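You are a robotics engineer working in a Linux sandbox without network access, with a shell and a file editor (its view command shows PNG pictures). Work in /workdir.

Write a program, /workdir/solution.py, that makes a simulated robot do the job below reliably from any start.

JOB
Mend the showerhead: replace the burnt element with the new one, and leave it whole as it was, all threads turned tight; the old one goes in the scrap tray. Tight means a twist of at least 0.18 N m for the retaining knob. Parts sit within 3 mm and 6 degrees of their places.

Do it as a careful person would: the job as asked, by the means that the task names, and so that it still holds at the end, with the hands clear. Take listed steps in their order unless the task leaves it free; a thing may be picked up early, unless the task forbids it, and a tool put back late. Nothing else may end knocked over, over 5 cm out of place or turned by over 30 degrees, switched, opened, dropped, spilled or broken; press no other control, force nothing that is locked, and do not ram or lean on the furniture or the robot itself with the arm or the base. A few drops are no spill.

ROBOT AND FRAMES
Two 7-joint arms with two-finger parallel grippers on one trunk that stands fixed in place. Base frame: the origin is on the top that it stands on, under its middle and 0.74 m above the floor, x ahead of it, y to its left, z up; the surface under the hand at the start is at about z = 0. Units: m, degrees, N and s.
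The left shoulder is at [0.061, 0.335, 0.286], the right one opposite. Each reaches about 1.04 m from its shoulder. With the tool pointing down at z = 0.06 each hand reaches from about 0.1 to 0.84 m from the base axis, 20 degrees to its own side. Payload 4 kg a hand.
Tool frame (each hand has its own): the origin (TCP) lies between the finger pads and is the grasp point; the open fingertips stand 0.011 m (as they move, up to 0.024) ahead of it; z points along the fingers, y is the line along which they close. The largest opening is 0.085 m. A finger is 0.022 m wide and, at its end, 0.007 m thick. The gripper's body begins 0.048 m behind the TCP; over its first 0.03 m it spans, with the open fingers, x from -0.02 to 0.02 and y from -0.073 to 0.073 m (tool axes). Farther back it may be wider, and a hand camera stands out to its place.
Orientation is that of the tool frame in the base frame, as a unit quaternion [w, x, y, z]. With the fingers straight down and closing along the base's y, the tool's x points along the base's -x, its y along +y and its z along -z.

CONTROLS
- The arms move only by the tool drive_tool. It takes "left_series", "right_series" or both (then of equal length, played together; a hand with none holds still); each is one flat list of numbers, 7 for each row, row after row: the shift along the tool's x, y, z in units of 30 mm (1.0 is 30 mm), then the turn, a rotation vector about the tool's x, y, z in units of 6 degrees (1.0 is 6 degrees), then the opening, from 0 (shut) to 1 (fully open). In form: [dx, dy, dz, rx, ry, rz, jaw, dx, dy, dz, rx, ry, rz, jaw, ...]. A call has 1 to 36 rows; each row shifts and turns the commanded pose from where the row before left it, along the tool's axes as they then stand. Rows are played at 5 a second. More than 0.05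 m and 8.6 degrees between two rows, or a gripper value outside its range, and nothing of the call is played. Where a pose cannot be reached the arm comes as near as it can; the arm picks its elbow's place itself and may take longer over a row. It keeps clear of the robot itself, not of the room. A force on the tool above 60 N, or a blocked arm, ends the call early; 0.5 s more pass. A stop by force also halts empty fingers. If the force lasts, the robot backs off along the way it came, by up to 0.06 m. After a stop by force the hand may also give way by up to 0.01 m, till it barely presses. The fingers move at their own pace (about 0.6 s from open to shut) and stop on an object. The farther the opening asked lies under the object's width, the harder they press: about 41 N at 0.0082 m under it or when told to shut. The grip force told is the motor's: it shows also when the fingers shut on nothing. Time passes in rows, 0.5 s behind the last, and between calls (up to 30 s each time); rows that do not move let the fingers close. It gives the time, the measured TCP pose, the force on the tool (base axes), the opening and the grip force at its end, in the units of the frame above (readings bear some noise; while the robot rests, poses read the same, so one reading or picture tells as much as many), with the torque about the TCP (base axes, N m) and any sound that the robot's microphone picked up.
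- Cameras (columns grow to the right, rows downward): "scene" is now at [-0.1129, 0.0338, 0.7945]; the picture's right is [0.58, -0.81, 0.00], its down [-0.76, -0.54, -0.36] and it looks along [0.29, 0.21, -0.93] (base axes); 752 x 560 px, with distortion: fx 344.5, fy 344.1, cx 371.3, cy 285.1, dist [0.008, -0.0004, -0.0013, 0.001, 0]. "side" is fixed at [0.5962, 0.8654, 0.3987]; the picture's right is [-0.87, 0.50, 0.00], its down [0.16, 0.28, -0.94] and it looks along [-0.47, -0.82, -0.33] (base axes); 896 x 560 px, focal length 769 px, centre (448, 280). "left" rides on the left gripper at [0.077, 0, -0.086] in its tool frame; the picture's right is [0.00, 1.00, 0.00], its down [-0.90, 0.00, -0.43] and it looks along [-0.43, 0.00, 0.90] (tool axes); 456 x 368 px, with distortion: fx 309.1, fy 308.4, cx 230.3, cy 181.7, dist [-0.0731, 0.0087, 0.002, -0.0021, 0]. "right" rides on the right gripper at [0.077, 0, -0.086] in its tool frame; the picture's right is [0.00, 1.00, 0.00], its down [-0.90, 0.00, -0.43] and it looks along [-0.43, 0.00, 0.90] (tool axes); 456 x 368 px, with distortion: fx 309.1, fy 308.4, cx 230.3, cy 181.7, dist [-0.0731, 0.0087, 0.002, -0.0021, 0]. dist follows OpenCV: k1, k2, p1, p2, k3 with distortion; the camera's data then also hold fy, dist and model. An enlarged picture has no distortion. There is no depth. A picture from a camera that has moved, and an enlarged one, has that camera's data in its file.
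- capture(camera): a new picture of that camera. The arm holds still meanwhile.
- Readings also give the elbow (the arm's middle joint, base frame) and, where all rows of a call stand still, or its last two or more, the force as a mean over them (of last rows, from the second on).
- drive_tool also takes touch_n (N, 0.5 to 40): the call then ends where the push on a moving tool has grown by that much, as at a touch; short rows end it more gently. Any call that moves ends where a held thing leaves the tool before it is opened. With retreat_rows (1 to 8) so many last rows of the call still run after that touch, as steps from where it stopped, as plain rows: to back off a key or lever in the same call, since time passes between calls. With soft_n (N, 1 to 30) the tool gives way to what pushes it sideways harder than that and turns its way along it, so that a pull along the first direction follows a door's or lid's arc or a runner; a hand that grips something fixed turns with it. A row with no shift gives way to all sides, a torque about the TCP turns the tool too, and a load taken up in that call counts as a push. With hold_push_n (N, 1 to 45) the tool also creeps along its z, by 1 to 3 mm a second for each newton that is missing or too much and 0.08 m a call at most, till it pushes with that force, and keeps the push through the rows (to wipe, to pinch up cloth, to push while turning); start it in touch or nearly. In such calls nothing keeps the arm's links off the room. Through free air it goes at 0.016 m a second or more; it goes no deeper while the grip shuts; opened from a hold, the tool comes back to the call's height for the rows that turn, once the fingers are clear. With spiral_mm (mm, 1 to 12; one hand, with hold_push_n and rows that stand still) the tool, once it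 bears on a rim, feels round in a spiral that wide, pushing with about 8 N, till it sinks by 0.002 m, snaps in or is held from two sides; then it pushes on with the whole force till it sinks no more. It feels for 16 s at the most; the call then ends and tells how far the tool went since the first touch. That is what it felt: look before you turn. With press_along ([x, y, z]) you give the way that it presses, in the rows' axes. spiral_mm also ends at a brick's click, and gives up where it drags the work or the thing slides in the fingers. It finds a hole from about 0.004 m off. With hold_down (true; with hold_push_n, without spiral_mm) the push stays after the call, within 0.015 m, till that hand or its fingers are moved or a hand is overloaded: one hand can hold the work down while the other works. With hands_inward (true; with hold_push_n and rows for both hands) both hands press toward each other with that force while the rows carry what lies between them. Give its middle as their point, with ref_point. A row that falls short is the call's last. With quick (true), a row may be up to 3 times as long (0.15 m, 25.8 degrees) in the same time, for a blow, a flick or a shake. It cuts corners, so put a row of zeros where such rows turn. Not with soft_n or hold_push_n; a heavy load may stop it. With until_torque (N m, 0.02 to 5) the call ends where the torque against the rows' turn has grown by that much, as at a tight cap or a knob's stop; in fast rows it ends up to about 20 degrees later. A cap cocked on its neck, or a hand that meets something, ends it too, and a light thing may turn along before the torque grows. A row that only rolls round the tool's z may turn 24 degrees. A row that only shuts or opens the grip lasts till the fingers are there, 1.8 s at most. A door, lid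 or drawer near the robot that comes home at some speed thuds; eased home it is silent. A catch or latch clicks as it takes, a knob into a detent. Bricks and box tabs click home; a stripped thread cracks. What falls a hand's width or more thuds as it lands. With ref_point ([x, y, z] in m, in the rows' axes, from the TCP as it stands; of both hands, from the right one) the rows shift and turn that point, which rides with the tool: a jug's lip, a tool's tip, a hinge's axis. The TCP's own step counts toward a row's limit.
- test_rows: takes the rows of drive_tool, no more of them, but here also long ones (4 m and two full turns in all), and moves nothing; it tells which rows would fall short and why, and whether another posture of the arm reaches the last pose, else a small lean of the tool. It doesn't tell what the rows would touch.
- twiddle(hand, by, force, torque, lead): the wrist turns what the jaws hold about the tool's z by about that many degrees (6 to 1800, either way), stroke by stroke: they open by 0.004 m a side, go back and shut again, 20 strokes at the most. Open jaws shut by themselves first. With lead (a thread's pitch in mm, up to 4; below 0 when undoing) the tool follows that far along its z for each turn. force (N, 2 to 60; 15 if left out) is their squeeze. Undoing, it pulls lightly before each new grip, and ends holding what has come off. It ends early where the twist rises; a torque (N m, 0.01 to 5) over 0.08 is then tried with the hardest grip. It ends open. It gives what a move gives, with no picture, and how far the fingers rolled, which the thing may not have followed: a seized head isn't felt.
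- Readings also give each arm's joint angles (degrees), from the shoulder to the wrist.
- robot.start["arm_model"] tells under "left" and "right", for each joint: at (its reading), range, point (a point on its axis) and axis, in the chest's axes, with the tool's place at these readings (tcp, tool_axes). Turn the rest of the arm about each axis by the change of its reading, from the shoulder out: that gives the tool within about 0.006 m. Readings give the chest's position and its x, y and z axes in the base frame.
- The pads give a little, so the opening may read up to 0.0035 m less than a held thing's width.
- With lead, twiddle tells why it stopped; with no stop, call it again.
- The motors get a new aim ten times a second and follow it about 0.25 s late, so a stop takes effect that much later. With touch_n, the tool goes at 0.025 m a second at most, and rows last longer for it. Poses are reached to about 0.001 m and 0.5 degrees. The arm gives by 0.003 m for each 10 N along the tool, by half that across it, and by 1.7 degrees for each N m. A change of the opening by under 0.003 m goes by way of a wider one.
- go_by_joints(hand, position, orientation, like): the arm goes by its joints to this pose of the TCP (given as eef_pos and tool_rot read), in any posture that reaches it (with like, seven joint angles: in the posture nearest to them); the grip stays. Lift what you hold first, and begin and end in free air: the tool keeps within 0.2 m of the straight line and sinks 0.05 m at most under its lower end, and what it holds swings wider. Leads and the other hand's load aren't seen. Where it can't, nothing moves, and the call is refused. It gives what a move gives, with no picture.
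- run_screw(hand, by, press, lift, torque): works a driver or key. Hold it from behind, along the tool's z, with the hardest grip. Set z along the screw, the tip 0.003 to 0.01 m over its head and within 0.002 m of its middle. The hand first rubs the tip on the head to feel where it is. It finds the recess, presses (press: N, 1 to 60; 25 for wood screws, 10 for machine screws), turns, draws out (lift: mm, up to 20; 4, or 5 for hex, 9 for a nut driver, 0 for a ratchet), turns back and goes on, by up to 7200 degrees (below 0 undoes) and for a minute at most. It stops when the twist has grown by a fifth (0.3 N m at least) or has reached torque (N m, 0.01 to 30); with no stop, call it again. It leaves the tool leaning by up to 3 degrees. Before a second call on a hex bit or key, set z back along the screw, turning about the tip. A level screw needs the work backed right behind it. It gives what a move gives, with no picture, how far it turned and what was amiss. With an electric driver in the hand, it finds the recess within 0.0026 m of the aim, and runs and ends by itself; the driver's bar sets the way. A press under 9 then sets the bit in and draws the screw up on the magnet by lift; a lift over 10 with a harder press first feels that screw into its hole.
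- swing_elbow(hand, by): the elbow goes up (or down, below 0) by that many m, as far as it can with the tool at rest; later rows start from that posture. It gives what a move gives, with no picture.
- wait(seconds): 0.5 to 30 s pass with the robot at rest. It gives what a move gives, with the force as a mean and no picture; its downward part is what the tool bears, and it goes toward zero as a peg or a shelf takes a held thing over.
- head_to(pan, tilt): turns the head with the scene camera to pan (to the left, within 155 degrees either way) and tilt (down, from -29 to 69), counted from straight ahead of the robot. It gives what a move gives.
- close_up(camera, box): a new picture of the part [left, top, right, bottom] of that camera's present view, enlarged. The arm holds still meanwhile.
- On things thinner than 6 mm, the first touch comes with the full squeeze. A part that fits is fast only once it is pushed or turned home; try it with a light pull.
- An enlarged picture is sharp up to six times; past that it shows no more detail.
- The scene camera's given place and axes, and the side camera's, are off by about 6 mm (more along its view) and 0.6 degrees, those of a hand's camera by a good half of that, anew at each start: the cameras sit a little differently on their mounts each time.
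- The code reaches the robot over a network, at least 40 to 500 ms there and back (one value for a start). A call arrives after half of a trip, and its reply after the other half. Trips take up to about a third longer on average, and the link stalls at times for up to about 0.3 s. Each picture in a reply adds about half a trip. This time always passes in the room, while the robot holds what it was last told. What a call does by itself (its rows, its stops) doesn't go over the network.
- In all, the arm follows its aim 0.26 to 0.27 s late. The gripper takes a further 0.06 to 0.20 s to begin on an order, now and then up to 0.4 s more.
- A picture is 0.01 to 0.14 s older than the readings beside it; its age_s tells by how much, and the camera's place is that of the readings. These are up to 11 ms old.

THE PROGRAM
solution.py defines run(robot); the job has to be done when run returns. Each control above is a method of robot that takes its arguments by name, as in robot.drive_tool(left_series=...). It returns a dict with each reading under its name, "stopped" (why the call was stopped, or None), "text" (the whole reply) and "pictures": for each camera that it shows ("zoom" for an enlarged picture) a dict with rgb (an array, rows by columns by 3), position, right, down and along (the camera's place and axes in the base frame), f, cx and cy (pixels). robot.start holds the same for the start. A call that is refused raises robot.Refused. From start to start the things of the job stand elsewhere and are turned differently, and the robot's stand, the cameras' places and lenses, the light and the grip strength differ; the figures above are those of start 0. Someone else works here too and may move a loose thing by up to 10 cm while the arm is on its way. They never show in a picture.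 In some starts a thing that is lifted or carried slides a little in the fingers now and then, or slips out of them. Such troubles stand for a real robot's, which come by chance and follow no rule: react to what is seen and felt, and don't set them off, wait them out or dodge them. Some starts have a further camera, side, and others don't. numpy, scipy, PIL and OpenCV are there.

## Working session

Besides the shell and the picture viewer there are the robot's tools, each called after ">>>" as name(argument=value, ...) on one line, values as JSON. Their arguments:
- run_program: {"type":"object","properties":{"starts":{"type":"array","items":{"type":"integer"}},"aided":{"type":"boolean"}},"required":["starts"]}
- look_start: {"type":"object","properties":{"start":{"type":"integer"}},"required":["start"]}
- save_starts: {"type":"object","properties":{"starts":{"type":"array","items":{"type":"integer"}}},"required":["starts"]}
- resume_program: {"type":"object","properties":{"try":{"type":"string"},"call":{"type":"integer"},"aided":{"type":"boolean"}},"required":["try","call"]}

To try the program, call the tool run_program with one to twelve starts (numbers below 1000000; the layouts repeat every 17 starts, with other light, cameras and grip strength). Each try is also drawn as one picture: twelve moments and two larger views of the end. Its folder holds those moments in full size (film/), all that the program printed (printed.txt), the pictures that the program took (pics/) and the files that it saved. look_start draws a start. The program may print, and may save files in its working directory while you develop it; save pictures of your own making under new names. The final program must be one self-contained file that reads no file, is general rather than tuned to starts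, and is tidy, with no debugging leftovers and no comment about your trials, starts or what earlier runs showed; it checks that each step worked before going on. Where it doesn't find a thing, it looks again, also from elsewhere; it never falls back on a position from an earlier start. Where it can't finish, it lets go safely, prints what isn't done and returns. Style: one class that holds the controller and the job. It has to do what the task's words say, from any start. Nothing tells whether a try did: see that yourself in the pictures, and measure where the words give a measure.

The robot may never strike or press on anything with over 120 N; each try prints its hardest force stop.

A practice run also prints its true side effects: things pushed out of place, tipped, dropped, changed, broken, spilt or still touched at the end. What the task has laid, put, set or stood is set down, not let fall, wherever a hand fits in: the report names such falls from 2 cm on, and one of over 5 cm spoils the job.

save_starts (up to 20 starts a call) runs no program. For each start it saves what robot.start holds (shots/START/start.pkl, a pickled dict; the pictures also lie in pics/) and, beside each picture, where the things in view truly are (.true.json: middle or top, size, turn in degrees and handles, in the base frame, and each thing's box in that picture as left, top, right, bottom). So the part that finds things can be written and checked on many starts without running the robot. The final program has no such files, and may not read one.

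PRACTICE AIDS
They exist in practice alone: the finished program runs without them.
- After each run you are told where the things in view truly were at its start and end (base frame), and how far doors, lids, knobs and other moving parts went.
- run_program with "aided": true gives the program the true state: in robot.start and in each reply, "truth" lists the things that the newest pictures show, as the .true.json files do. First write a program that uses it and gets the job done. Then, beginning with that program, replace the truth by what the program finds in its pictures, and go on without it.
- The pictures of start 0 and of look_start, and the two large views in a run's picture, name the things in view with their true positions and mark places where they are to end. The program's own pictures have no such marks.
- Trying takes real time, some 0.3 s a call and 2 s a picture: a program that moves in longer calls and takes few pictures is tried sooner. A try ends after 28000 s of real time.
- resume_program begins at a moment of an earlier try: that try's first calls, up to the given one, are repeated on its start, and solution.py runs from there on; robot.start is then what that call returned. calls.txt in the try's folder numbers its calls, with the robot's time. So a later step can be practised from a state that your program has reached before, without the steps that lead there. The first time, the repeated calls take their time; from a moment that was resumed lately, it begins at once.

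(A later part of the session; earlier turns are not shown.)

```bash
cd /workdir && cat src/c_plan.py src/d_see.py
```

```text
    # ------------------------------------------------------------------ planning

    def other_arm(self, hand):
        return self.balls(OTHER[hand], self.joints(OTHER[hand]))

    def travel_height(self, hand):
        held = self.held[hand]
        return TRAVEL_HEIGHT + (PARTS[held.name].grip + 0.005 if held else TIP_AHEAD)

    def is_clear(self, hand, postures, other, room=None):
        covers = [self.balls(hand, posture) for posture in postures]
        return (all(self.robot_gap(balls, other) > 0.003 for balls in covers)
                and (room is None or all(self.room_gap(room, balls[11:-1]) > 0.003 for balls in covers)))

    def is_relaxed(self, hand, joints):
        """Whether the elbow is about upward and the upper arm not twisted far."""
        return abs(self.elbow_offset(hand, joints)) < 0.17 and abs(joints[2]) < np.radians(95.0)

    def in_reach(self, hand, poses):
        """Ask the robot whether the arm gets through these poses."""
        some = poses[::-(len(poses) // MAX_ROWS + 1)][::-1]
        rows = self.series(hand, some, [self.jaw[hand]] * len(some))
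        return "fall short" not in self.robot.test_rows(**{hand + "_series": rows})["text"]

    def route(self, hand, goal, onward):
        """The poses of a way up, over the table and down to the goal from which the hand can go onward; else None."""
        start, base, top = self.aim[hand], self.arms[hand].base, self.travel_height(hand)
        room, other = self.room(), self.other_arm(hand)
        above_start, above_goal = self.raised(start, max(start[2], top)), self.raised(goal, max(goal[2], top))
        if np.linalg.norm(goal[:2] - start[:2]) < 0.02 and np.abs(goal[3:] - start[3:]).max() < 1.0:
            above_start, above_goal = (self.raised(pose, max(start[2], goal[2])) for pose in (start, goal))
            room = None
        middle = (above_start + above_goal) / 2.0
        wide = np.r_[base + 0.38 * self.heading(self.bearing(middle[:2] - base)), middle[2:]]
        for detour in ([], [wide], [middle + [0.08, 0.0, 0.04, 0.0, 0.0]]):
            corners = [above_start, *detour, above_goal]
            rise, sink = self.line(start, above_start), self.line(above_goal, goal)
            level = sum((self.line(a, b) for a, b in zip(corners, corners[1:])), [])
            if level:
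                rise, level = rise + rise[-1:], level + (level[-1:] if sink else [])
            poses = rise + level + sink
            whole_way = poses + self.line(goal, onward)
            postures = self.trace(hand, self.joints(hand), whole_way)
            if postures == [] or (
                    postures and self.is_relaxed(hand, postures[-1]) and self.is_clear(hand, postures, other)
                    and self.is_clear(hand, postures[len(rise):len(rise) + len(level)], other, room)
                    and self.in_reach(hand, whole_way)):
                return poses
        return None

    def travel_by_joints(self, hand, goal, onward, elbows):
        """Go to the goal from high above, with the elbow at the first of the given offsets that suits."""
        top = self.travel_height(hand) + 0.06
        above_goal, other = self.raised(goal, max(goal[2], top)), self.other_arm(hand)
        down = self.line(above_goal, goal)
        whole_way = [above_goal, *down, *self.line(goal, onward)]
        for elbow_out in elbows:
            joints = self.posture(hand, above_goal, elbow_out)
            postures = None if joints is None else self.trace(hand, joints, whole_way)
            if postures and self.is_clear(hand, postures, other):
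                self.move_to_height(hand, max(self.aim[hand][2], top))
                if self.go_by_joints(hand, above_goal, joints):
                    self.drive(hand, down + [goal])
                    return True
        return False

    def try_travel(self, hand, goal, onward):
        """Go to the goal, in a posture from which the hand can go on to the pose onward. Tell if there was a way."""
        poses = self.route(hand, goal, onward)
        if poses is None:
            return self.travel_by_joints(hand, goal, onward, ELBOW_CHOICES)
        self.drive(hand, poses + poses[-1:])
        return True

    def travel(self, hand, goal, onward=None):
        if not self.try_travel(hand, goal, goal if onward is None else onward):
            raise RuntimeError(f"the {hand} hand has no free way to {np.round(goal[:2], 2)}")

    def go_to_rest(self, hand):
        rest = self.rest_pose(hand)
        if np.linalg.norm(self.aim[hand] - rest) > 0.01 and not self.travel_by_joints(hand, rest, rest, [0.0]):
            self.travel(hand, rest)

    def best_pose(self, hand, choices, room):
        """Of pairs of a cost and a pose, the cheapest that the hand can get down to, with room to spare; else None."""
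        other = self.balls(OTHER[hand], self.posture(OTHER[hand], self.rest_pose(OTHER[hand])))
        fixed = np.vstack([other, POST_BALLS, self.balls(hand, self.joints(hand))[:5]])
        ranked = []
        for cost, pose in choices:
            axes = self.tool_axes(pose)
            balls = np.c_[pose[:3] + HAND_BALLS[:, :3] @ axes.T, HAND_BALLS[:, 3]]
            reach = np.linalg.norm(pose[:3] - 0.3095 * axes[:, 2] - self.arms[hand].points[1])
            beside = np.linalg.norm(balls[2:, :2] - self.arms[OTHER[hand]].base, axis=1) - balls[2:, 3]
            gap = min(self.room_gap(room, balls), self.gap(balls, fixed) - 0.006, beside.min() - SHOULDER_ROOM)
            if 0.255 < reach < 0.72 and gap > 0.0 and (balls[2:, 2] - balls[2:, 3]).min() > 0.004:
                ranked.append((cost + 60.0 * max(0.025 - gap, 0.0), len(ranked), pose))
        for cost, _, pose in sorted(ranked)[:15]:
            high = self.raised(pose, max(pose[2], TRAVEL_HEIGHT + 0.07))
            for elbow_out in ELBOW_CHOICES:
                joints = self.posture(hand, high, elbow_out)
                postures = None if joints is None else self.trace(hand, joints, [high] + self.line(high, pose))
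                if postures and self.is_clear(hand, postures, other):
                    return cost, pose
        return None

    def pose_choices(self, hand, place, height, like=None, tilts=(0.0,)):
        """Poses over a place with their costs: best is a relaxed wrist, or a yaw like the given one."""
        middle = self.facing_out(hand, place)
        like = middle + 20.0 * SIDE[hand] if like is None else like
        return [(abs(yaw - like) / 90.0 + abs(tilt) / 15.0, np.array([*place[:2], height, yaw, tilt]))
                for yaw in like + 15.0 * np.arange(-24, 25) if abs(yaw - middle) < 168.0 for tilt in tilts]

    def over_rod(self, hand, like=None):
        """The pose in which a hand hovers over the rod and can go on down to the element; else None."""
        lowest = PARTS["burnt element"].seat + PARTS["burnt element"].grip
        found = self.best_pose(hand, self.pose_choices(hand, self.rod, lowest, like), self.room(["showerhead"]))
        return None if found is None else self.raised(found[1], HOVER_HEIGHT)

    def pipe_pose(self, lean, back=0.0):
        pose = np.array([*(self.rod + PIPE_GRIP[0] * self.heading(self.pipe)), PIPE_GRIP[1], self.pipe + 180.0, -lean])
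        pose[:3] -= back * self.tool_axes(pose)[:, 2]
        return pose

    def roll_sweep(self, hand, joints, pose, room, other):
        """For each yaw that the worker can take over the rod: its balls when hovering, at knob and at element."""
        heights = [HOVER_HEIGHT] + [PARTS[name].seat + PARTS[name].grip for name in ("knob", "burnt element")]
        middle = self.facing_out(hand, pose)
        sweep = {}
        for way in (1, -1):
            turned = joints
            for steps in itertools.count(0 if way > 0 else 1):
                yaw = pose[3] + way * steps * ROLL_STEP
                postures = self.trace(hand, turned, [np.array([*self.rod, z, yaw, 0.0]) for z in heights])
                if postures is None or abs(yaw - middle) > 190.0:
                    break
                turned = postures[0]
                covers = [self.balls(hand, posture) for posture in postures]
                if self.robot_gap(covers[0], other) < 0.003:
                    break
                sweep[way * steps] = (yaw, covers, [self.room_gap(room, balls[17:-1]) for balls in covers])
        return [sweep[key] for key in sorted(sweep)]

    def plan_hold(self, worker, joints, pose):
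        """How the other hand best holds the pipe while the worker, hovering in this posture, works at the rod."""
        holder = OTHER[worker]
        room, solid_room = self.room(["showerhead"]), self.room(["showerhead", "clutter"])
        resting = self.posture(holder, self.rest_pose(holder))
        sweep = self.roll_sweep(worker, joints, pose, room, self.balls(holder, resting))
        if not sweep:
            return None
        yaws = np.array([yaw for yaw, _, _ in sweep])
        plans = []
        for elbow_out, lean in itertools.product((0.0, 0.10, 0.17, 0.22, 0.26), (36.0, 30.0, 25.0)):
            near = self.pipe_pose(lean, PIPE_APPROACH)
            high = self.raised(near, TRAVEL_HEIGHT + TIP_AHEAD + 0.06)
            entry = self.posture(holder, high, elbow_out)
            inward = None if entry is None else self.trace(
                holder, entry, self.line(high, near) + self.line(near, self.pipe_pose(lean)))
            if inward is None:
                continue
            way_in = [self.balls(holder, posture) for posture in [*np.linspace(resting, entry, 8), *inward]]
            if any(self.robot_gap(balls, POST_BALLS) < 0.003 or self.room_gap(solid_room, balls[11:-1]) < -0.012
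                   for balls in way_in):
                continue
            table_gap = min(self.room_gap(room, balls[11:-1]) for balls in way_in)
            holding, way_in = way_in[-1], np.vstack(way_in)
            gaps = np.array([[min(self.robot_gap(balls, other), free + 0.01)
                              for balls, other, free in zip(covers, (way_in, holding, holding), frees)]
                             for _, covers, frees in sweep])
            runs, count = ndimage.label(gaps[:, 1] > 0.008)
            for run in range(1, count + 1):
                inside = np.flatnonzero(runs == run)
                waiting = np.minimum(gaps[inside].min(axis=1), 0.03) - 2e-5 * np.abs(yaws[inside] - pose[3])
                wait = inside[np.argmax(waiting)]
                while len(inside) > 21 or (len(inside) > 13 and gaps[inside[[0, -1]], 1].min() < 0.016):
                    ends = inside[[0, -1]]
                    worth = np.minimum(gaps[ends, 1], 0.04) - 1e-5 * np.abs(yaws[ends] - yaws[wait]) + (ends == wait)
                    inside = inside[1:] if worth[0] < worth[1] else inside[:-1]
                stroke = yaws[inside[-1]] - yaws[inside[0]]
                if stroke >= 60.0 and waiting.max() > 0.004:
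                    score = (min(stroke, 200.0) / 100.0 + 40.0 * waiting.max() + 60.0 * min(table_gap, 0.012)
                             + 20.0 * min(gaps[inside, 1].min(), 0.025) - 1.5 * elbow_out)
                    plans.append(SimpleNamespace(score=score, holder=holder, elbow_out=elbow_out, lean=lean,
                                                 wait_yaw=yaws[wait], stroke=(yaws[inside[0]], yaws[inside[-1]])))
        return max(plans, key=lambda plan: plan.score, default=None)

    def hold_merit(self, worker):
        """How well the hands could work together with this one at the rod; minus infinity if not at all."""
        hover = self.over_rod(worker)
        joints = None if hover is None else self.posture(worker, hover)
        plan = None if joints is None else self.plan_hold(worker, joints, hover)
        return plan.score if plan else -np.inf

    def room_merit(self, rod, loose):
        """The same for the better worker, if the rod and the loose parts stood at these places."""
        imagined = copy.copy(self)
        imagined.rod, imagined.loose = rod, loose
        return max(map(imagined.hold_merit, HANDS))

    # ------------------------------------------------------------------ pictures

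    def read_lens(self, hand):
        """Where a hand's camera sits in the tool frame, and the size of its pictures."""
        picture = self.robot.start["pictures"][hand]
        tcp, tool = self.measured(hand)
        return SimpleNamespace(
            origin=tool.T @ (np.array(picture["position"]) - tcp), focal=picture["f"],
            axes=tool.T @ np.c_[picture["right"], picture["down"], picture["along"]],
            centre=np.array([picture["cx"], picture["cy"]]), size=np.array(picture["rgb"].shape[1::-1], float))

    def make_view(self, hand, picture):
        """A picture without distortion. Its camera's place follows from the tool's reading and the calibration."""
        lens, (tcp, tool) = self.lenses[hand], self.measured(hand)
        focal = np.array([picture["f"], picture.get("fy", picture["f"])], float)
        centre = np.array([picture["cx"], picture["cy"]], float)
        rgb = np.ascontiguousarray(picture["rgb"]).astype(np.float32)
        if picture.get("dist") is not None:
            matrix = np.array([[focal[0], 0, centre[0]], [0, focal[1], centre[1]], [0, 0, 1]])
            maps = cv2.initUndistortRectifyMap(matrix, np.array(picture["dist"], float), None, matrix,
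                                               rgb.shape[1::-1], cv2.CV_32FC1)
            rgb = cv2.remap(rgb, *maps, cv2.INTER_LINEAR, borderMode=cv2.BORDER_REPLICATE)
        log = np.log(cv2.GaussianBlur(rgb, (0, 0), 0.7) + 12.0)
        across, along = cv2.Sobel(log, -1, 1, 0) / 8.0, cv2.Sobel(log, -1, 0, 1) / 8.0
        tensor = np.dstack([(across ** 2 - along ** 2).sum(2), (2 * across * along).sum(2),
                            (across ** 2 + along ** 2).sum(2)])
        tensor = cv2.GaussianBlur(tensor, (0, 0), 1.0)
        view = SimpleNamespace(
            hand=hand, rgb=rgb, log=log, focal=focal, centre=centre, edges=tensor[..., :2] / (tensor[..., 2:] + 6e-4),
            given=(tcp + tool @ lens.origin, tool @ lens.axes), tool=(tcp, tool), width=self.state[hand + "_width"])
        self.remount(view, self.mount.get(hand, np.zeros(6)))
        return view

    def remount(self, view, mount):
        origin, axes = view.given
        view.origin, view.axes = origin + axes @ mount[:3], axes @ self.turn(mount[3:])

    def capture(self, hand):
        return self.make_view(hand, self.call("capture", camera=hand)["pictures"][hand])

    def close_up(self, hand, point, radius):
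        """An enlarged picture of what lies within radius of a point, as far as the camera sees it."""
        lens = self.lenses[hand]
        tcp, tool = self.measured(hand)
        local = lens.axes.T @ (tool.T @ (point - tcp) - lens.origin)
        half = lens.size * np.clip(lens.focal * radius / local[2] / lens.size[1], 0.12, 0.5)
        middle = np.clip(lens.centre + lens.focal * local[:2] / local[2], half, lens.size - half)
        box = [int(round(value)) for value in (*(middle - half), *(middle + half))]
        return self.make_view(hand, self.call("close_up", camera=hand, box=box)["pictures"]["zoom"])

    @staticmethod
    def project(view, points):
        local = (points - view.origin) @ view.axes
        return view.centre + view.focal * local[..., :2] / np.maximum(local[..., 2:], 1e-3)

    @staticmethod
    def on_plane(view, pixels, point, normal=UP):
        rays = np.c_[(pixels - view.centre) / view.focal, np.ones(len(pixels))] @ view.axes.T
        return view.origin + rays * (((point - view.origin) @ normal) / (rays @ normal))[:, None]

    @staticmethod
    def sample(image, pixels):
        """The image at the pixels (any leading axes), zero outside it."""
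        flat = pixels.reshape(-1, 2).astype(np.float32)
        grid = np.resize(flat, (len(flat) // 1024 + 1, 1024, 2))
        values = cv2.remap(image, grid, None, cv2.INTER_LINEAR, borderValue=0)
        return values.reshape(-1, *image.shape[2:])[:len(flat)].reshape(*pixels.shape[:-1], *image.shape[2:])

    @staticmethod
    def in_picture(view, pixels):
        return np.all((pixels > 2.0) & (pixels < np.array(view.rgb.shape[1::-1]) - 3.0), axis=-1)

    # -------------------------------------------------------- outlines of things

    @staticmethod
    def across(axis):
        first = np.cross(axis, [0.0, 1.0, 0.0] if abs(axis[1]) < 0.9 else [1.0, 0.0, 0.0])
        first /= np.linalg.norm(first)
        return first, np.cross(axis, first)

    @staticmethod
    def solids(name, foot, axis=UP):
        """The cylinders (foot, axis, length, radius) of a thing, which hide what lies behind them."""
        return [(foot + low * axis, axis, high - low, min(r_low, r_high))
                for low, r_low, high, r_high in SHAPES[name].sections]

    @staticmethod
    def fingers(view):
        tcp, tool = view.tool
        return [(tcp + tool @ [x, side * (view.width / 2 + y), z], tool[:, 2], TIP_AHEAD - z - short, radius)
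                for side in (1, -1)
                for x, y, z, short, radius in ((0.0065, 0.004, -0.02, 0.0, 0.006), (-0.0065, 0.004, -0.02, 0.0, 0.006),
                                               (0.0, 0.005, -0.02, 0.0, 0.006), (0.0, 0.016, -0.07, 0.02, 0.016))]

    def visible(self, view, points, solids):
        shown = self.in_picture(view, self.project(view, points))
        rays = view.origin - points
        for foot, axis, length, radius in solids:
            height, rise = (points - foot) @ axis, rays @ axis + 1e-9
            offset, drift = points - foot - np.outer(height, axis), rays - np.outer(rise, axis)
            a, b = (drift ** 2).sum(1) + 1e-12, (offset * drift).sum(1)
            root = np.sqrt(np.maximum(b ** 2 - a * ((offset ** 2).sum(1) - (radius - 0.0004) ** 2), 0.0))
            ends = np.sort([(0.0004 - height) / rise, (length - 0.0004 - height) / rise], axis=0)
            enter = np.maximum(np.maximum((-b - root) / a, ends[0]), 0.0)
            shown &= enter >= np.minimum((-b + root) / a, ends[1])
        return shown

    def outline(self, view, name, foot, axis, hiders=(), sides=True):
        """Points on the edges of a thing that the camera sees, and the ways that the edges run there."""
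        first, second = self.across(axis)
        points, ways = [], []
        for height, radius in SHAPES[name].rings:
            angles = np.linspace(0.0, 2.0 * np.pi, int(14 + 900 * radius), endpoint=False)[:, None]
            points.append(foot + height * axis + radius * (np.cos(angles) * first + np.sin(angles) * second))
            ways.append(np.cos(angles) * second - np.sin(angles) * first)
        eye = view.origin - foot
        distance = np.hypot(eye @ first, eye @ second)
        for low, r_low, high, r_high in SHAPES[name].sections if sides else []:
            if high - low > 0.014 and distance > 1.3 * r_low:
                shares = np.linspace(0.15, 0.85, int((high - low) / 0.005))[:, None]
                for side in (1, -1):
                    angle = np.arctan2(eye @ second, eye @ first) + side * np.arccos(r_low / distance)
                    out = np.cos(angle) * first + np.sin(angle) * second
                    way = (high - low) * axis + (r_high - r_low) * out
                    points.append(foot + low * axis + r_low * out + shares * way)
                    ways.append(np.tile(way / np.linalg.norm(way), (len(shares), 1)))
        points, ways = np.vstack(points), np.vstack(ways)
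        shown = self.visible(view, points, [*self.solids(name, foot, axis), *self.fingers(view), *hiders])
        return points[shown], ways[shown]

    def edge_normals(self, view, points, ways):
        pixels = self.project(view, points)
        tangent = self.project(view, points + 1e-4 * ways) - pixels
        tangent /= np.linalg.norm(tangent, axis=-1, keepdims=True) + 1e-12
        return pixels, tangent[..., ::-1] * [1.0, -1.0]

    def edge_support(self, view, points, ways):
        """For each point, how well an edge of the picture runs along its way: 1 at best, 0 by chance."""
        pixels, normals = self.edge_normals(view, points, ways)
        doubled = np.stack([normals[..., 0] ** 2 - normals[..., 1] ** 2, 2.0 * normals.prod(-1)], axis=-1)
        return (self.sample(view.edges, pixels) * doubled).sum(-1)

    def edge_matches(self, view, points, ways, reach):
        """For outline points, the pixels of the nearest clear edge within reach (m), across the outline."""
        pixels, normals = self.edge_normals(view, points, ways)
        reach = max(reach * view.focal[0] / np.linalg.norm(points.mean(0) - view.origin), 1.6)
        steps = np.arange(-np.ceil(reach) - 1.0, np.ceil(reach) + 1.1, 0.5)
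        profile = self.sample(view.rgb, pixels[:, None] + steps[:, None] * normals[:, None])
        slope = ndimage.gaussian_filter1d(profile, 1.5, axis=1, order=1, mode="nearest")
        slope = np.linalg.norm(slope, axis=2) / (profile.mean((1, 2))[:, None] + 12.0)
        peak = (slope[:, 1:-1] >= slope[:, :-2]) & (slope[:, 1:-1] > slope[:, 2:])
        liking = peak * np.sqrt(slope[:, 1:-1]) * np.exp(-0.5 * (steps[1:-1] / reach) ** 2)
        best, rows = liking.argmax(1) + 1, np.arange(len(points))
        before, here, after = (slope[rows, best + k] for k in (-1, 0, 1))
        offset = steps[best] + 0.25 * (after - before) / np.maximum(2.0 * here - before - after, 1e-6)
        found = (liking.max(1) > 0.0) & (here > 0.008)
        weights = np.minimum(here / 0.04, 1.0)
        return points[found], normals[found], (pixels + offset[:, None] * normals)[found], weights[found]

    def dot_matches(self, view, name, foot, axis, hiders, reach):
        """The same for the spray holes of the rose, each against the ring that it belongs to."""
        height, radii = SHAPES[name].dots
        middle = foot + height * axis
        size = 0.0012 * view.focal[0] / np.linalg.norm(middle - view.origin)
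        grey = view.rgb.mean(2)
        near, far = (cv2.GaussianBlur(grey, (0, 0), k * size) for k in (0.7, 2.0))
        dark = (far - near) / (far + 12.0)
        peaks = (dark == ndimage.maximum_filter(dark, int(4 * size) | 1)) & (dark > 0.05)
        v, u = np.array(np.nonzero(peaks[1:-1, 1:-1])) + 1
        pixels = np.c_[u, v].astype(float)
        for k, (before, after) in enumerate(((dark[v, u - 1], dark[v, u + 1]), (dark[v - 1, u], dark[v + 1, u]))):
            pixels[:, k] += 0.5 * (after - before) / np.maximum(2.0 * dark[v, u] - before - after, 1e-6)
        out = self.on_plane(view, pixels, middle, axis) - middle
        distance = np.linalg.norm(out, axis=1, keepdims=True)
        ring = radii[np.abs(distance - radii).argmin(1)][:, None]
        points = middle + out * ring / distance
        keep = (np.abs(distance - ring)[:, 0] < reach + 0.0004) & self.visible(
            view, points, [*self.solids(name, foot, axis), *self.fingers(view), *hiders])
        normals = self.edge_normals(view, points, np.cross(axis, out / distance))[1]
        return points[keep], normals[keep], pixels[keep], np.full(keep.sum(), 3.0)

    def matches(self, view, name, foot, axis, hiders, reach):
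        points, ways = self.outline(view, name, foot, axis, hiders)
        if len(points) < 12:
            return None
        found = [self.edge_matches(view, points, ways, reach)]
        if hasattr(SHAPES[name], "dots"):
            found.append(self.dot_matches(view, name, foot, axis, hiders, reach))
        return [np.concatenate(column) for column in zip(*found)]

    def fit(self, view, name, foot, axis, freedom, hiders=()):
        """Move a thing's outline onto the picture's edges.

        The rows of freedom are the shifts and turns about the foot (six numbers) that are to be expected.
        Gives the foot, the axis, the share of the outline that was met and the number of its points in view.
        """
        freedom = np.array(freedom, float)
        total = np.zeros(len(freedom))
        for reach in (0.002, 0.0015, 0.001, 0.0006, 0.0005):
            found = self.matches(view, name, foot, axis, hiders, reach)
            if found is None or len(found[0]) < 10:
                return SimpleNamespace(foot=foot, axis=axis, score=0.0, points=0)
            points, normals, targets, weights = found
            pixels = self.project(view, points)
            error = ((targets - pixels) * normals).sum(1)
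            jacobian = np.array([((self.project(view, points + 0.01 * (row[:3] + np.cross(row[3:], points - foot)))
                                   - pixels) * normals).sum(1) / 0.01 for row in freedom]).T
            spread = max(0.35 * reach * view.focal[0] / np.linalg.norm(foot - view.origin), 0.5)
            step = np.zeros(len(freedom))
            for _ in range(5):
                trust = weights / (1.0 + ((error - jacobian @ step) / spread) ** 2) ** 2
                step = np.linalg.solve(jacobian.T @ (jacobian * trust[:, None]) + np.eye(len(step)),
                                       jacobian.T @ (trust * error) - total)
            total += step
            foot, axis = foot + step @ freedom[:, :3], self.turn(step @ freedom[:, 3:]) @ axis
        points, ways = self.outline(view, name, foot, axis, hiders)
        score = self.edge_support(view, points, ways).mean() if len(points) else 0.0
        return SimpleNamespace(foot=foot, axis=axis, score=score, points=len(points))

    def search(self, view, name, foot, axis, shifts, hiders=()):
        """The shift of a thing at which its outline agrees best with the picture, and that agreement."""
        points, ways = self.outline(view, name, foot, axis, hiders)
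        if len(points) < 12:
            return shifts[0], 0.0
        scores = self.edge_support(view, points + shifts[:, None], ways).mean(1)
        return shifts[scores.argmax()], scores.max()

    @staticmethod
    def grid(reach, step, first=(1.0, 0.0, 0.0), second=(0.0, 1.0, 0.0)):
        marks = np.arange(-reach, reach + step / 2, step)
        return np.array([a * np.array(first) + b * np.array(second) for a in marks for b in marks])

    def fit_standing(self, view, name, foot, reach, hiders, rises):
        """Find an upright thing within reach of a place, or of those that lie this much higher on the line of sight."""
        sight = foot + SHAPES[name].face[0] * UP - view.origin
        shifts = self.grid(reach, max(1.6 * np.linalg.norm(sight) / view.focal[0], reach / 30.0))
        freedom = np.eye(3, 6) * [[0.01], [0.01], [0.003 if len(rises) > 1 else 0.0003]]
        starts = [foot + rise * sight / sight[2] for rise in rises]
        starts = [start + self.search(view, name, start, UP, shifts, hiders)[0] for start in starts]
        return max((self.fit(view, name, start, UP, freedom, hiders) for start in starts), key=self.merit)

    @staticmethod
    def merit(found):
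        return found.score * found.points / (found.points + 20.0)
```

```bash
cd /workdir && cat src/e_find.py src/f_look.py
```

```text
    # ------------------------------------------------------------ finding things

    @staticmethod
    def chroma(view):
        """The logs of red and of blue over green, and that of green."""
        return np.dstack([view.log[..., ::2] - view.log[..., 1:2], view.log[..., 1]])

    def learn_table_colour(self, hand, views):
        """The table's colour in this hand's camera: the most common one on the plane of the table."""
        points = self.grid(0.4, 0.01)
        points = points[points[:, 0] > 0.0]
        samples = np.vstack([
            self.sample(self.chroma(view), self.project(view, points[self.visible(view, points, self.fingers(view))]))
            for view in views])
        counts, reds, blues = np.histogram2d(*samples.T[:2], bins=np.arange(-1.0, 1.0, 0.03))
        red, blue = np.unravel_index(ndimage.gaussian_filter(counts, 1.0).argmax(), counts.shape)
        near = np.linalg.norm(samples[:, :2] - [reds[red], blues[blue]] - 0.015, axis=1) < 0.1
        self.table_colour[hand] = np.median(samples[near], axis=0)

    def coloured(self, view, colour):
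        """A picture that is 1 where the view has this colour."""
        *middle, tolerance, darkest, lightest = COLOURS[colour]
        shades = self.chroma(view) - self.table_colour[view.hand]
        return ((np.linalg.norm(shades[..., :2] - middle, axis=2) < tolerance)
                & (shades[..., 2] > darkest) & (shades[..., 2] < lightest)).astype(np.float32)

    def seat(self, name, rod=None):
        """Where the foot of the body or of a part is when it sits on the showerhead."""
        return np.r_[(self.rod if rod is None else rod)[:2], 0.0 if name == "body" else PARTS[name].seat]

    def held_pose(self, hand):
        """The foot and the axis of what a hand holds."""
        tcp, tool = self.measured(hand)
        return tcp + tool @ self.held[hand].foot, tool @ self.held[hand].axis

    def hiders(self, hand, name, foot):
        """The solids that may hide a thing at this place from a hand's camera."""
        held = self.held[hand]
        solids = self.solids(held.name, *self.held_pose(hand)) if held else []
        solids += [(np.r_[arm.base, 0.0], UP, 0.3, 0.046) for arm in self.arms.values()]
        rod = foot if name in ("body", "pipe", *self.stack) else self.rod
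        for other in ("body", *self.stack) if rod is not None else ():
            solids += self.solids(other, self.seat(other, rod)) if other != name else []
        return solids

    def face_points(self, name):
        height, inner, outer = SHAPES[name].face
        return np.array([[*(self.heading(30.0 * k) * (outer if k % 2 else inner)), height] for k in range(12)])

    def has_colour(self, view, name, foot):
        points = foot + self.face_points(name)
        points = points[self.visible(view, points, [*self.fingers(view), *self.hiders(view.hand, name, foot)])]
        colour = self.sample(self.coloured(view, SHAPES[name].colour), self.project(view, points))
        return len(points) >= 3 and colour.mean() > 0.45

    def confirm(self, view, name, foot, reach, rises=None):
        """The fit of an upright thing that is expected within reach of a place, if it is there; else None."""
        rises = rises or ([0.0] if view.hand in self.mount else CAMERA_DOUBT)
        found = self.fit_standing(view, name, foot, reach, self.hiders(view.hand, name, foot), rises)
        good = found.score > GOOD_FIT and found.points >= 25 and self.has_colour(view, name, found.foot)
        return found if good else None

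    def foot_on_rod(self, view, name):
        """Where the foot of a part on the rod is, at its seat or above it; None if it is not there."""
        foot, hiders = self.seat(name), self.hiders(view.hand, name, self.rod)
        shift, _ = self.search(view, name, foot, UP, np.arange(-0.003, 0.016, 0.0005)[:, None] * UP, hiders)
        found = self.fit(view, name, foot + shift, UP, np.eye(3, 6) * [[0.0005], [0.0005], [0.005]], hiders)
        return found.foot if found.score > GOOD_FIT and self.has_colour(view, name, found.foot) else None

    def find(self, view, name, height):
        """The best fit of an upright thing with its foot at this height, anywhere in the picture; else None."""
        shape, (rows, columns) = SHAPES[name], view.rgb.shape[:2]
        pixels = np.mgrid[0:columns:2, 0:rows:2].reshape(2, -1).T
        feet = self.on_plane(view, pixels, (height + shape.face[0]) * UP) - shape.face[0] * UP
        possible = (np.abs(feet[:, 0] - 0.3) < 0.35) & (np.abs(feet[:, 1]) < 0.62)
        taken = [(place, PARTS[other].radius) for other, place in self.loose.items() if other != name]
        taken += [(POST_BALLS[0], 0.05), *((arm.base, 0.05) for arm in self.arms.values())]
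        if self.rod is not None and name not in ("body", *self.stack):
            taken.append((self.rod, 0.055))
        for place, radius in taken:
            possible &= np.linalg.norm(feet[:, :2] - place[:2], axis=1) > radius
        feet = feet[possible]
        faces = self.project(view, feet[:, None] + self.face_points(name))
        feet = feet[self.sample(self.coloured(view, shape.colour), faces).mean(1) > 0.5]
        if len(feet) == 0:
            return None
        circle = np.array([[*self.heading(angle), 0.0] for angle in np.arange(0.0, 360.0, 18.0)])
        rings = [z * UP + radius * circle for z, radius in shape.rings if z > shape.face[0] - 0.006]
        ways = np.tile(np.cross(UP, circle), (len(rings), 1))
        scores = self.edge_support(view, feet[:, None] + np.vstack(rings), ways).mean(1)
        fits = []
        while scores.max() > 0.15 and len(fits) < 4:
            foot = feet[scores.argmax()]
            scores[np.linalg.norm(feet - foot, axis=1) < 0.012] = 0.0
            fits.append(self.confirm(view, name, foot, 0.004, CAMERA_DOUBT[1:4]))
        return max(filter(None, fits), key=self.merit, default=None)

    def fit_pipe(self, view, rod):
        """The direction in which the pipe leaves the showerhead, and the merit of that fit."""
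        foot, hiders = np.r_[rod[:2], PIPE_HEIGHT], self.hiders(view.hand, "pipe", rod)
        pale, blocking = self.coloured(view, "pale"), [*hiders, *self.fingers(view)]

        def stripe(angle):
            along, aside = np.r_[self.heading(angle), 0.0], np.r_[self.heading(angle + 90.0), 0.0]
            middles = foot + np.outer(np.linspace(0.07, 0.115, 8), along)
            points = middles[:, None] + np.outer([-0.02, -0.008, 0.008, 0.02], aside)
            shown = self.visible(view, points.reshape(-1, 3), blocking).reshape(-1, 4)
            return (self.sample(pale, self.project(view, points)) * shown * [-1, 1, 1, -1]).sum()

        def support(angle):
            points, ways = self.outline(view, "pipe", foot, np.r_[self.heading(angle), 0.0], hiders)
            return self.edge_support(view, points, ways).sum()

        rough = max(range(-180, 180, 3), key=stripe)
        if stripe(rough) < 3.0:
            return rough, 0.0
        angle = max(rough + np.arange(-5.0, 5.1, 0.7), key=support)
        freedom = [[0, 0, 0, 0, 0, 0.05], [0.001, 0, 0, 0, 0, 0], [0, 0.001, 0, 0, 0, 0]]
        found = self.fit(view, "pipe", foot, np.r_[self.heading(angle), 0.0], freedom, hiders)
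        return self.bearing(found.foot[:2] + 0.1 * found.axis[:2] - rod[:2]), self.merit(found)

    def find_tray(self, view, colour):
        """The cells of the map that a tray of this colour covers, as far as the picture shows it; else None."""
        points = np.dstack([self.map_points(), np.full(MAP_SHAPE, TRAY_HEIGHT / 2.0)])
        cells = self.sample(self.coloured(view, colour), self.project(view, points)) > 0.5
        labels, count = ndimage.label(ndimage.binary_opening(cells, iterations=2))
        if count == 0:
            return None
        hull = cv2.convexHull(np.argwhere(labels == np.bincount(labels[labels > 0]).argmax())[:, ::-1].astype(np.int32))
        short, long = sorted(MAP_CELL * np.array(cv2.minAreaRect(hull)[1]))
        return cv2.fillConvexPoly(np.zeros(MAP_SHAPE, np.uint8), hull, 1) > 0 if 0.06 < short and long < 0.19 else None

    # -------------------------------------------------------- filling in the map

    def unhidden(self, view):
        """A picture that is 0 where the hand and the things with known places cover the table."""
        solids = self.fingers(view) + self.hiders(view.hand, None, None)
        if self.rod is not None:
            solids += self.solids("pipe", np.r_[self.rod, PIPE_HEIGHT], np.r_[self.heading(self.pipe), 0.0])
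        for name, place in self.loose.items():
            solids += self.solids(name, place)
        mask = np.ones(view.rgb.shape[:2], np.float32)
        angles = np.linspace(0.0, 2.0 * np.pi, 16, endpoint=False)[:, None]
        for foot, axis, length, radius in solids:
            first, second = self.across(axis)
            ring = foot + (radius + 0.01) * (np.cos(angles) * first + np.sin(angles) * second)
            pixels = self.project(view, np.vstack([ring - 0.005 * axis, ring + (length + 0.01) * axis]))
            cv2.fillConvexPoly(mask, cv2.convexHull(np.clip(pixels, -1e4, 1e4).astype(np.int32)), 0.0)
        return mask

    def strange_cells(self, view):
        """The cells, apart from those round the showerhead, where a picture shows neither table nor a known thing."""
        strange = cv2.erode(1.0 - self.coloured(view, "nearly table"), np.ones((4, 4))) * self.unhidden(view)
        cells = self.sample(strange, self.project(view, np.dstack([self.map_points(), np.zeros(MAP_SHAPE)]))) > 0.5
        from_rod, from_pipe = self.showerhead_distance()
        return cells & (from_rod > 0.085) & (from_pipe > 0.045)

    def add_to_map(self, view):
        """Where a picture shows the bare table, nothing stands anywhere along the line of sight."""
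        bare = cv2.erode(self.coloured(view, "table"), np.ones((5, 5))) * self.unhidden(view)
        for level, height in enumerate(OPEN_LEVELS):
            pixels = self.project(view, np.dstack([self.map_points(), np.full(MAP_SHAPE, height)]))
            self.open_at[level] |= self.sample(bare, pixels) > 0.5
        self.covered |= self.strange_cells(view)
        for colour in ("red", "yellow"):
            cells = self.find_tray(view, colour)
            if cells is not None:
                self.in_tray |= cells
        self.open_at[0] &= ~self.in_tray
        self.update_ground()

    def update_ground(self):
        """Heights from the lines of sight. What ends the bare table ahead, like the leaflet, rises from its edge."""
        carved = np.where(self.open_at.any(0), OPEN_LEVELS[self.open_at.argmax(0)], CLUTTER_HEIGHT) * self.covered
        ahead = self.map_points()[..., 0]
        edge = np.maximum((ahead * ndimage.binary_opening(self.open_at[0], np.ones((1, 7)))).max(0), LEAFLET_FROM)
        self.ground = np.maximum(carved, np.minimum(LEAFLET_SLOPE * (ahead - edge), LEAFLET_HEIGHT))
        near_tray = ndimage.binary_dilation(self.in_tray, iterations=3)
        self.ground[near_tray] = np.minimum(self.ground[near_tray], TRAY_HEIGHT)
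        self.ground[self.in_tray] = TRAY_HEIGHT

    # --------------------------------------------------------------- calibration

    def fit_mount(self, hand, views, name, foot):
        """The correction of a camera's place with which its pictures of one thing agree; None if they don't."""
        mount, doubt = np.zeros(6), np.array([0.0035, 0.0035, 0.006] + [0.006] * 3 + [0.02] * 2)

        def errors(unknowns):
            changes, columns = unknowns * doubt, [unknowns * 0.3]
            for view, scale, points, normals, targets, weights in sights:
                self.remount(view, changes[:6])
                misses = ((self.project(view, foot + np.r_[changes[6:], 0.0] + points) - targets) * normals).sum(1)
                columns.append(np.arcsinh(misses * scale / 0.0002) * np.sqrt(8.0 * weights / weights.sum()))
            return np.concatenate(columns)

        for reach, rises in ((0.018, CAMERA_DOUBT), (0.003, [0.0])):
            fits = [(view, self.confirm(view, name, foot, reach, rises)) for view in views]
            fits = [(view, found) for view, found in fits if found and found.score > SURE_FIT - 0.05]
            if len(fits) < 3:
                return None
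            sights = []
            for view, found in fits:
                points, *rest = self.matches(view, name, found.foot, UP, self.hiders(hand, name, found.foot), 0.0006)
                scale = np.linalg.norm(found.foot - view.origin) / view.focal[0]
                sights.append((view, scale, points - found.foot, *rest))
            changes = optimize.least_squares(errors, np.r_[mount, 0.0, 0.0] / doubt).x * doubt
            mount, foot = changes[:6], foot + np.r_[changes[6:], 0.0]
            for view in views:
                self.remount(view, mount)
        return mount if max(np.linalg.norm(found.foot - foot) for _, found in fits) < 0.0015 else None

    def fit_held(self, hand):
        """See how the part sits between the fingers. Tell whether it was seen."""
        held = self.held[hand]
        part, (foot, axis), (tcp, tool) = PARTS[held.name], self.held_pose(hand), self.measured(hand)
        view = self.close_up(hand, foot + part.height / 2.0 * axis, part.radius + 0.022)
        shifts = self.grid(0.016, 0.001, tool[:, 0], tool[:, 2])
        sliding = np.c_[(tool * [0.005, 0.0005, 0.005]).T, np.zeros((3, 3))]
        tipping = np.vstack([sliding, np.r_[np.zeros(3), 0.03 * tool[:, 1]]])
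        fits = []
        for lean in HELD_LEANS[:1] if held.name == "knob" else HELD_LEANS:
            leaning = self.turn(np.radians(lean) * tool[:, 1]) @ axis
            lowered = foot + part.height * (axis - leaning)
            shift, _ = self.search(view, held.name, lowered, leaning, shifts)
            found = self.fit(view, held.name, lowered + shift, leaning, tipping if lean else sliding)
            fits.append((found.score - (TILT_DOUBT + 0.003 * abs(lean) if lean else 0.0), found))
        found = max(fits, key=lambda fit: fit[0])[1]
        if found.score > GOOD_FIT:
            held.foot, held.axis = tool.T @ (found.foot - tcp), tool.T @ found.axis
        return found.score > GOOD_FIT

    # ------------------------------------------------------------------- looking

    def look_around(self, hand, poses):
        """Pictures from a hand's place of rest and from those of the poses that it can reach."""
        self.go_to_rest(OTHER[hand])
        self.go_to_rest(hand)
        yield self.capture(hand)
        for x, y, z, turn, tilt in poses:
            pose = np.array([x, y * SIDE[hand], z, 180.0 + turn * SIDE[hand], tilt])
            way = self.route(hand, pose, pose)
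            if way is not None:
                self.drive(hand, way + [pose])
                yield self.capture(hand)

    def look_again(self, hand):
        """Pictures from where the hand is, from higher up, and then from all over the table."""
        yield self.capture(hand)
        start = self.aim[hand]
        for aside in (0.0, 0.08, -0.08):
            pose = self.raised(start + np.r_[aside * self.heading(start[3] + 90.0), 0.0, 0.0, -start[4]], 0.33)
            way = self.route(hand, pose, pose)
            if way is not None:
                self.drive(hand, way + [pose])
                yield self.capture(hand)
        for poses in SURVEYS:
            for looker in (hand, OTHER[hand]):
                yield from self.look_around(looker, poses)

    def find_showerhead(self, view):
        """The merit of the fit, the place of the rod and the direction of the pipe; else None."""
        name = self.top_shape()
        if "knob" in self.stack:
            knob = self.find(view, "knob", PARTS["knob"].seat)
            found = knob and self.confirm(view, name, self.seat(name, knob.foot), 0.012)
        else:
            found = self.find(view, name, self.seat(name)[2])
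        if not found or found.score < SURE_FIT:
            return None
        pipe, merit = self.fit_pipe(view, found.foot)
        return (self.merit(found) + merit, found.foot[:2], pipe) if merit > 0.1 else None

    def find_loose(self, view, name):
        """The fit of a part that stands on the table or in a tray; else None."""
        found = self.find(view, name, TRAY_FLOOR / 2.0)
        if not found or found.score < SURE_FIT:
            return None
        found.foot[2] = TRAY_FLOOR / 2.0
        return found

    def find_scrap_tray(self, view):
        cells = self.find_tray(view, "red")
        return cells if cells is not None and self.depth(cells).max() > 0.042 else None

    def shows_scrap(self, view):
        """Whether a picture shows the scrap tray with something in it as dark and as large as the burnt element."""
        tray = self.find_scrap_tray(view)
        if tray is None:
            return False
        inside = self.map_points()[self.depth(tray) > 0.008]
        points = np.c_[inside, np.full(len(inside), TRAY_HEIGHT)]
        points = points[self.visible(view, points, self.fingers(view))]
        return np.sum(self.sample(self.coloured(view, "dark"), self.project(view, points)) > 0.5) > 15

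    def survey(self):
        """Find the showerhead, the new element and the scrap tray, and map the table."""
        for hand in HANDS:
            self.move_to_height(hand, max(self.aim[hand][2], 0.36))
        for hand in sorted(HANDS, key=lambda hand: -SIDE[hand] * self.aim[hand][1]):
            self.go_to_rest(hand)
        views = []
        for poses in SURVEYS:
            for hand in HANDS:
                views += self.look_around(hand, poses)
                self.learn_table_colour(hand, [view for view in views if view.hand == hand])
            heads = list(filter(None, map(self.find_showerhead, views)))
            if heads:
                _, self.rod, self.pipe = max(heads, key=lambda head: head[0])
                self.found_at = self.rod
            elements = list(filter(None, (self.find_loose(view, "new element") for view in views)))
            trays = [cells for cells in map(self.find_scrap_tray, views) if cells is not None]
            if heads and elements and trays:
                self.loose["new element"] = max(elements, key=self.merit).foot
                self.tray = max(trays, key=np.sum)
                for view in views:
                    self.add_to_map(view)
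                return
        things = (("the showerhead", heads), ("the new element", elements), ("the scrap tray", trays))
        raise RuntimeError(" and ".join(name for name, found in things if not found) + " could not be found")

    def search_for(self, hand, name, finder):
        """What the finder makes of the first picture that shows the thing."""
        for view in self.look_again(hand):
            found = finder(view)
            if found is not None:
                return found
        raise RuntimeError(f"the {name} could not be found")

    def calibrate(self, hand, name, foot):
        """Look at a thing from two heights and several sides, to learn where the camera sits on the hand."""
        start, views = self.aim[hand], []
        middle, radius = foot + SHAPES[name].face[0] * UP, max(radius for _, radius in SHAPES[name].rings) + 0.018
        for rise, turn in ((0.06, 0.0), (0.0, 0.0), (0.0, 64.0), (0.0, -64.0)):
            for share in (1.0, 0.5):
                pose = start + share * np.array([0.0, 0.0, rise, turn, 0.0])
                way = self.route(hand, pose, pose)
                if way is not None:
                    self.drive(hand, way + [pose])
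                    views.append(self.close_up(hand, middle, radius))
                    break
        self.travel(hand, start)
        mount = self.fit_mount(hand, views, name, foot)
        if mount is not None:
            self.mount[hand] = mount

    def top_shape(self):
        return "rose" if "rose" in self.stack else "body"

    def measure_rod(self, radius=0.07):
        """Measure the rod's place from where the worker is. Give the picture, or None if the rod is not there."""
        name = self.top_shape()
        view = self.close_up(self.worker, np.r_[self.rod, SHAPES[name].face[0] + self.seat(name)[2]], radius)
        found = self.confirm(view, name, self.seat(name), 0.016)
        if found:
            self.rod = found.foot[:2]
        return view if found else None

    def follow_showerhead(self):
        _, self.rod, self.pipe = self.search_for(self.worker, "showerhead", self.find_showerhead)
        self.found_at = self.rod

    def hover_pose(self):
        """The pose in which the worker hovers over the rod."""
        pose = self.over_rod(self.worker, self.rod_yaw)
        if pose is None:
            hand, self.worker = self.worker, None
            raise RuntimeError(f"the {hand} hand can not get at the showerhead")
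        self.rod_yaw = pose[3]
        return self.raised(pose, self.hover_height(self.worker))

    def hover_height(self, hand):
        return max(HOVER_HEIGHT, self.travel_height(hand))

    def view_showerhead(self):
        """Bring the worker over the showerhead and measure it. A wide load stays aside, out of the camera's way."""
        hand = self.worker
        radius = PARTS[self.held[hand].name].radius if self.held[hand] else 0.0
        for _ in range(3):
            self.go_to_rest(OTHER[hand])
            hover = self.hover_pose()
            aside = hover + np.r_[(radius + 0.015) * self.heading(hover[3]), 0.0, 0.0, 0.0]
            if radius < 0.03 or not self.try_travel(hand, aside, hover):
                self.travel(hand, hover, self.raised(hover, PARTS["new element"].seat + PARTS["new element"].grip))
            if not self.measure_rod():
                self.follow_showerhead()
            elif hand in self.mount:
                return
            else:
                self.calibrate(hand, self.top_shape(), self.seat(self.top_shape()))
        raise RuntimeError("the showerhead could not be measured")

    def find_on_rod(self, name):
        """Look for a part on the rod, from other sides too if need be. Give its foot, or None."""
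        hand, part = self.worker, PARTS[name]
        self.go_to_rest(OTHER[hand])
        for turn in (60.0, -120.0, 60.0):
            self.travel(hand, self.hover_pose())
            self.measure_rod()
            foot = self.foot_on_rod(self.close_up(hand, self.seat(name) + part.height * UP, part.radius + 0.015), name)
            if foot is not None:
                return foot
            self.rod_yaw += turn
        return None

    def find_lost(self):
        """Look for the part that has left the fingers: first on the rod, and then on the table."""
        hand, name = self.lost
        self.stack += [] if name in self.stack else [name]
        if self.find_on_rod(name) is None:
            self.stack.remove(name)
            self.loose[name] = self.search_for(hand, name, partial(self.find_loose, name=name)).foot
        self.lost = None

    def view_pipe(self):
        """Measure the showerhead with its pipe from above, and end over the rod with the elbow up."""
        hand = self.worker
        for _ in range(3):
            self.go_to_rest(OTHER[hand])
            hover = self.hover_pose()
            high = self.raised(hover + np.r_[0.04 * self.heading(self.pipe), 0.0, 0.0, 0.0], 0.27)
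            if not self.travel_by_joints(hand, high, hover, ELBOW_CHOICES):
                self.travel(hand, high, hover)
            view = self.measure_rod(radius=0.13)
            pipe, merit = self.fit_pipe(view, self.rod) if view else (None, 0.0)
            if merit > 0.1:
                self.pipe = pipe
                return self.view_showerhead()
            self.follow_showerhead()
        raise RuntimeError("the showerhead's pipe could not be measured")

    def is_bare(self, hand, place, radius):
        """Look at the table round a place, and enter in the map what stands there."""
        distance = np.linalg.norm(self.map_points() - place[:2], axis=-1)
        taken = self.strange_cells(self.capture(hand)) & (distance < radius + 0.03)
        self.open_at &= ~taken
        self.covered |= taken
        self.update_ground()
        return np.sum(taken & (distance < radius)) < 3
```

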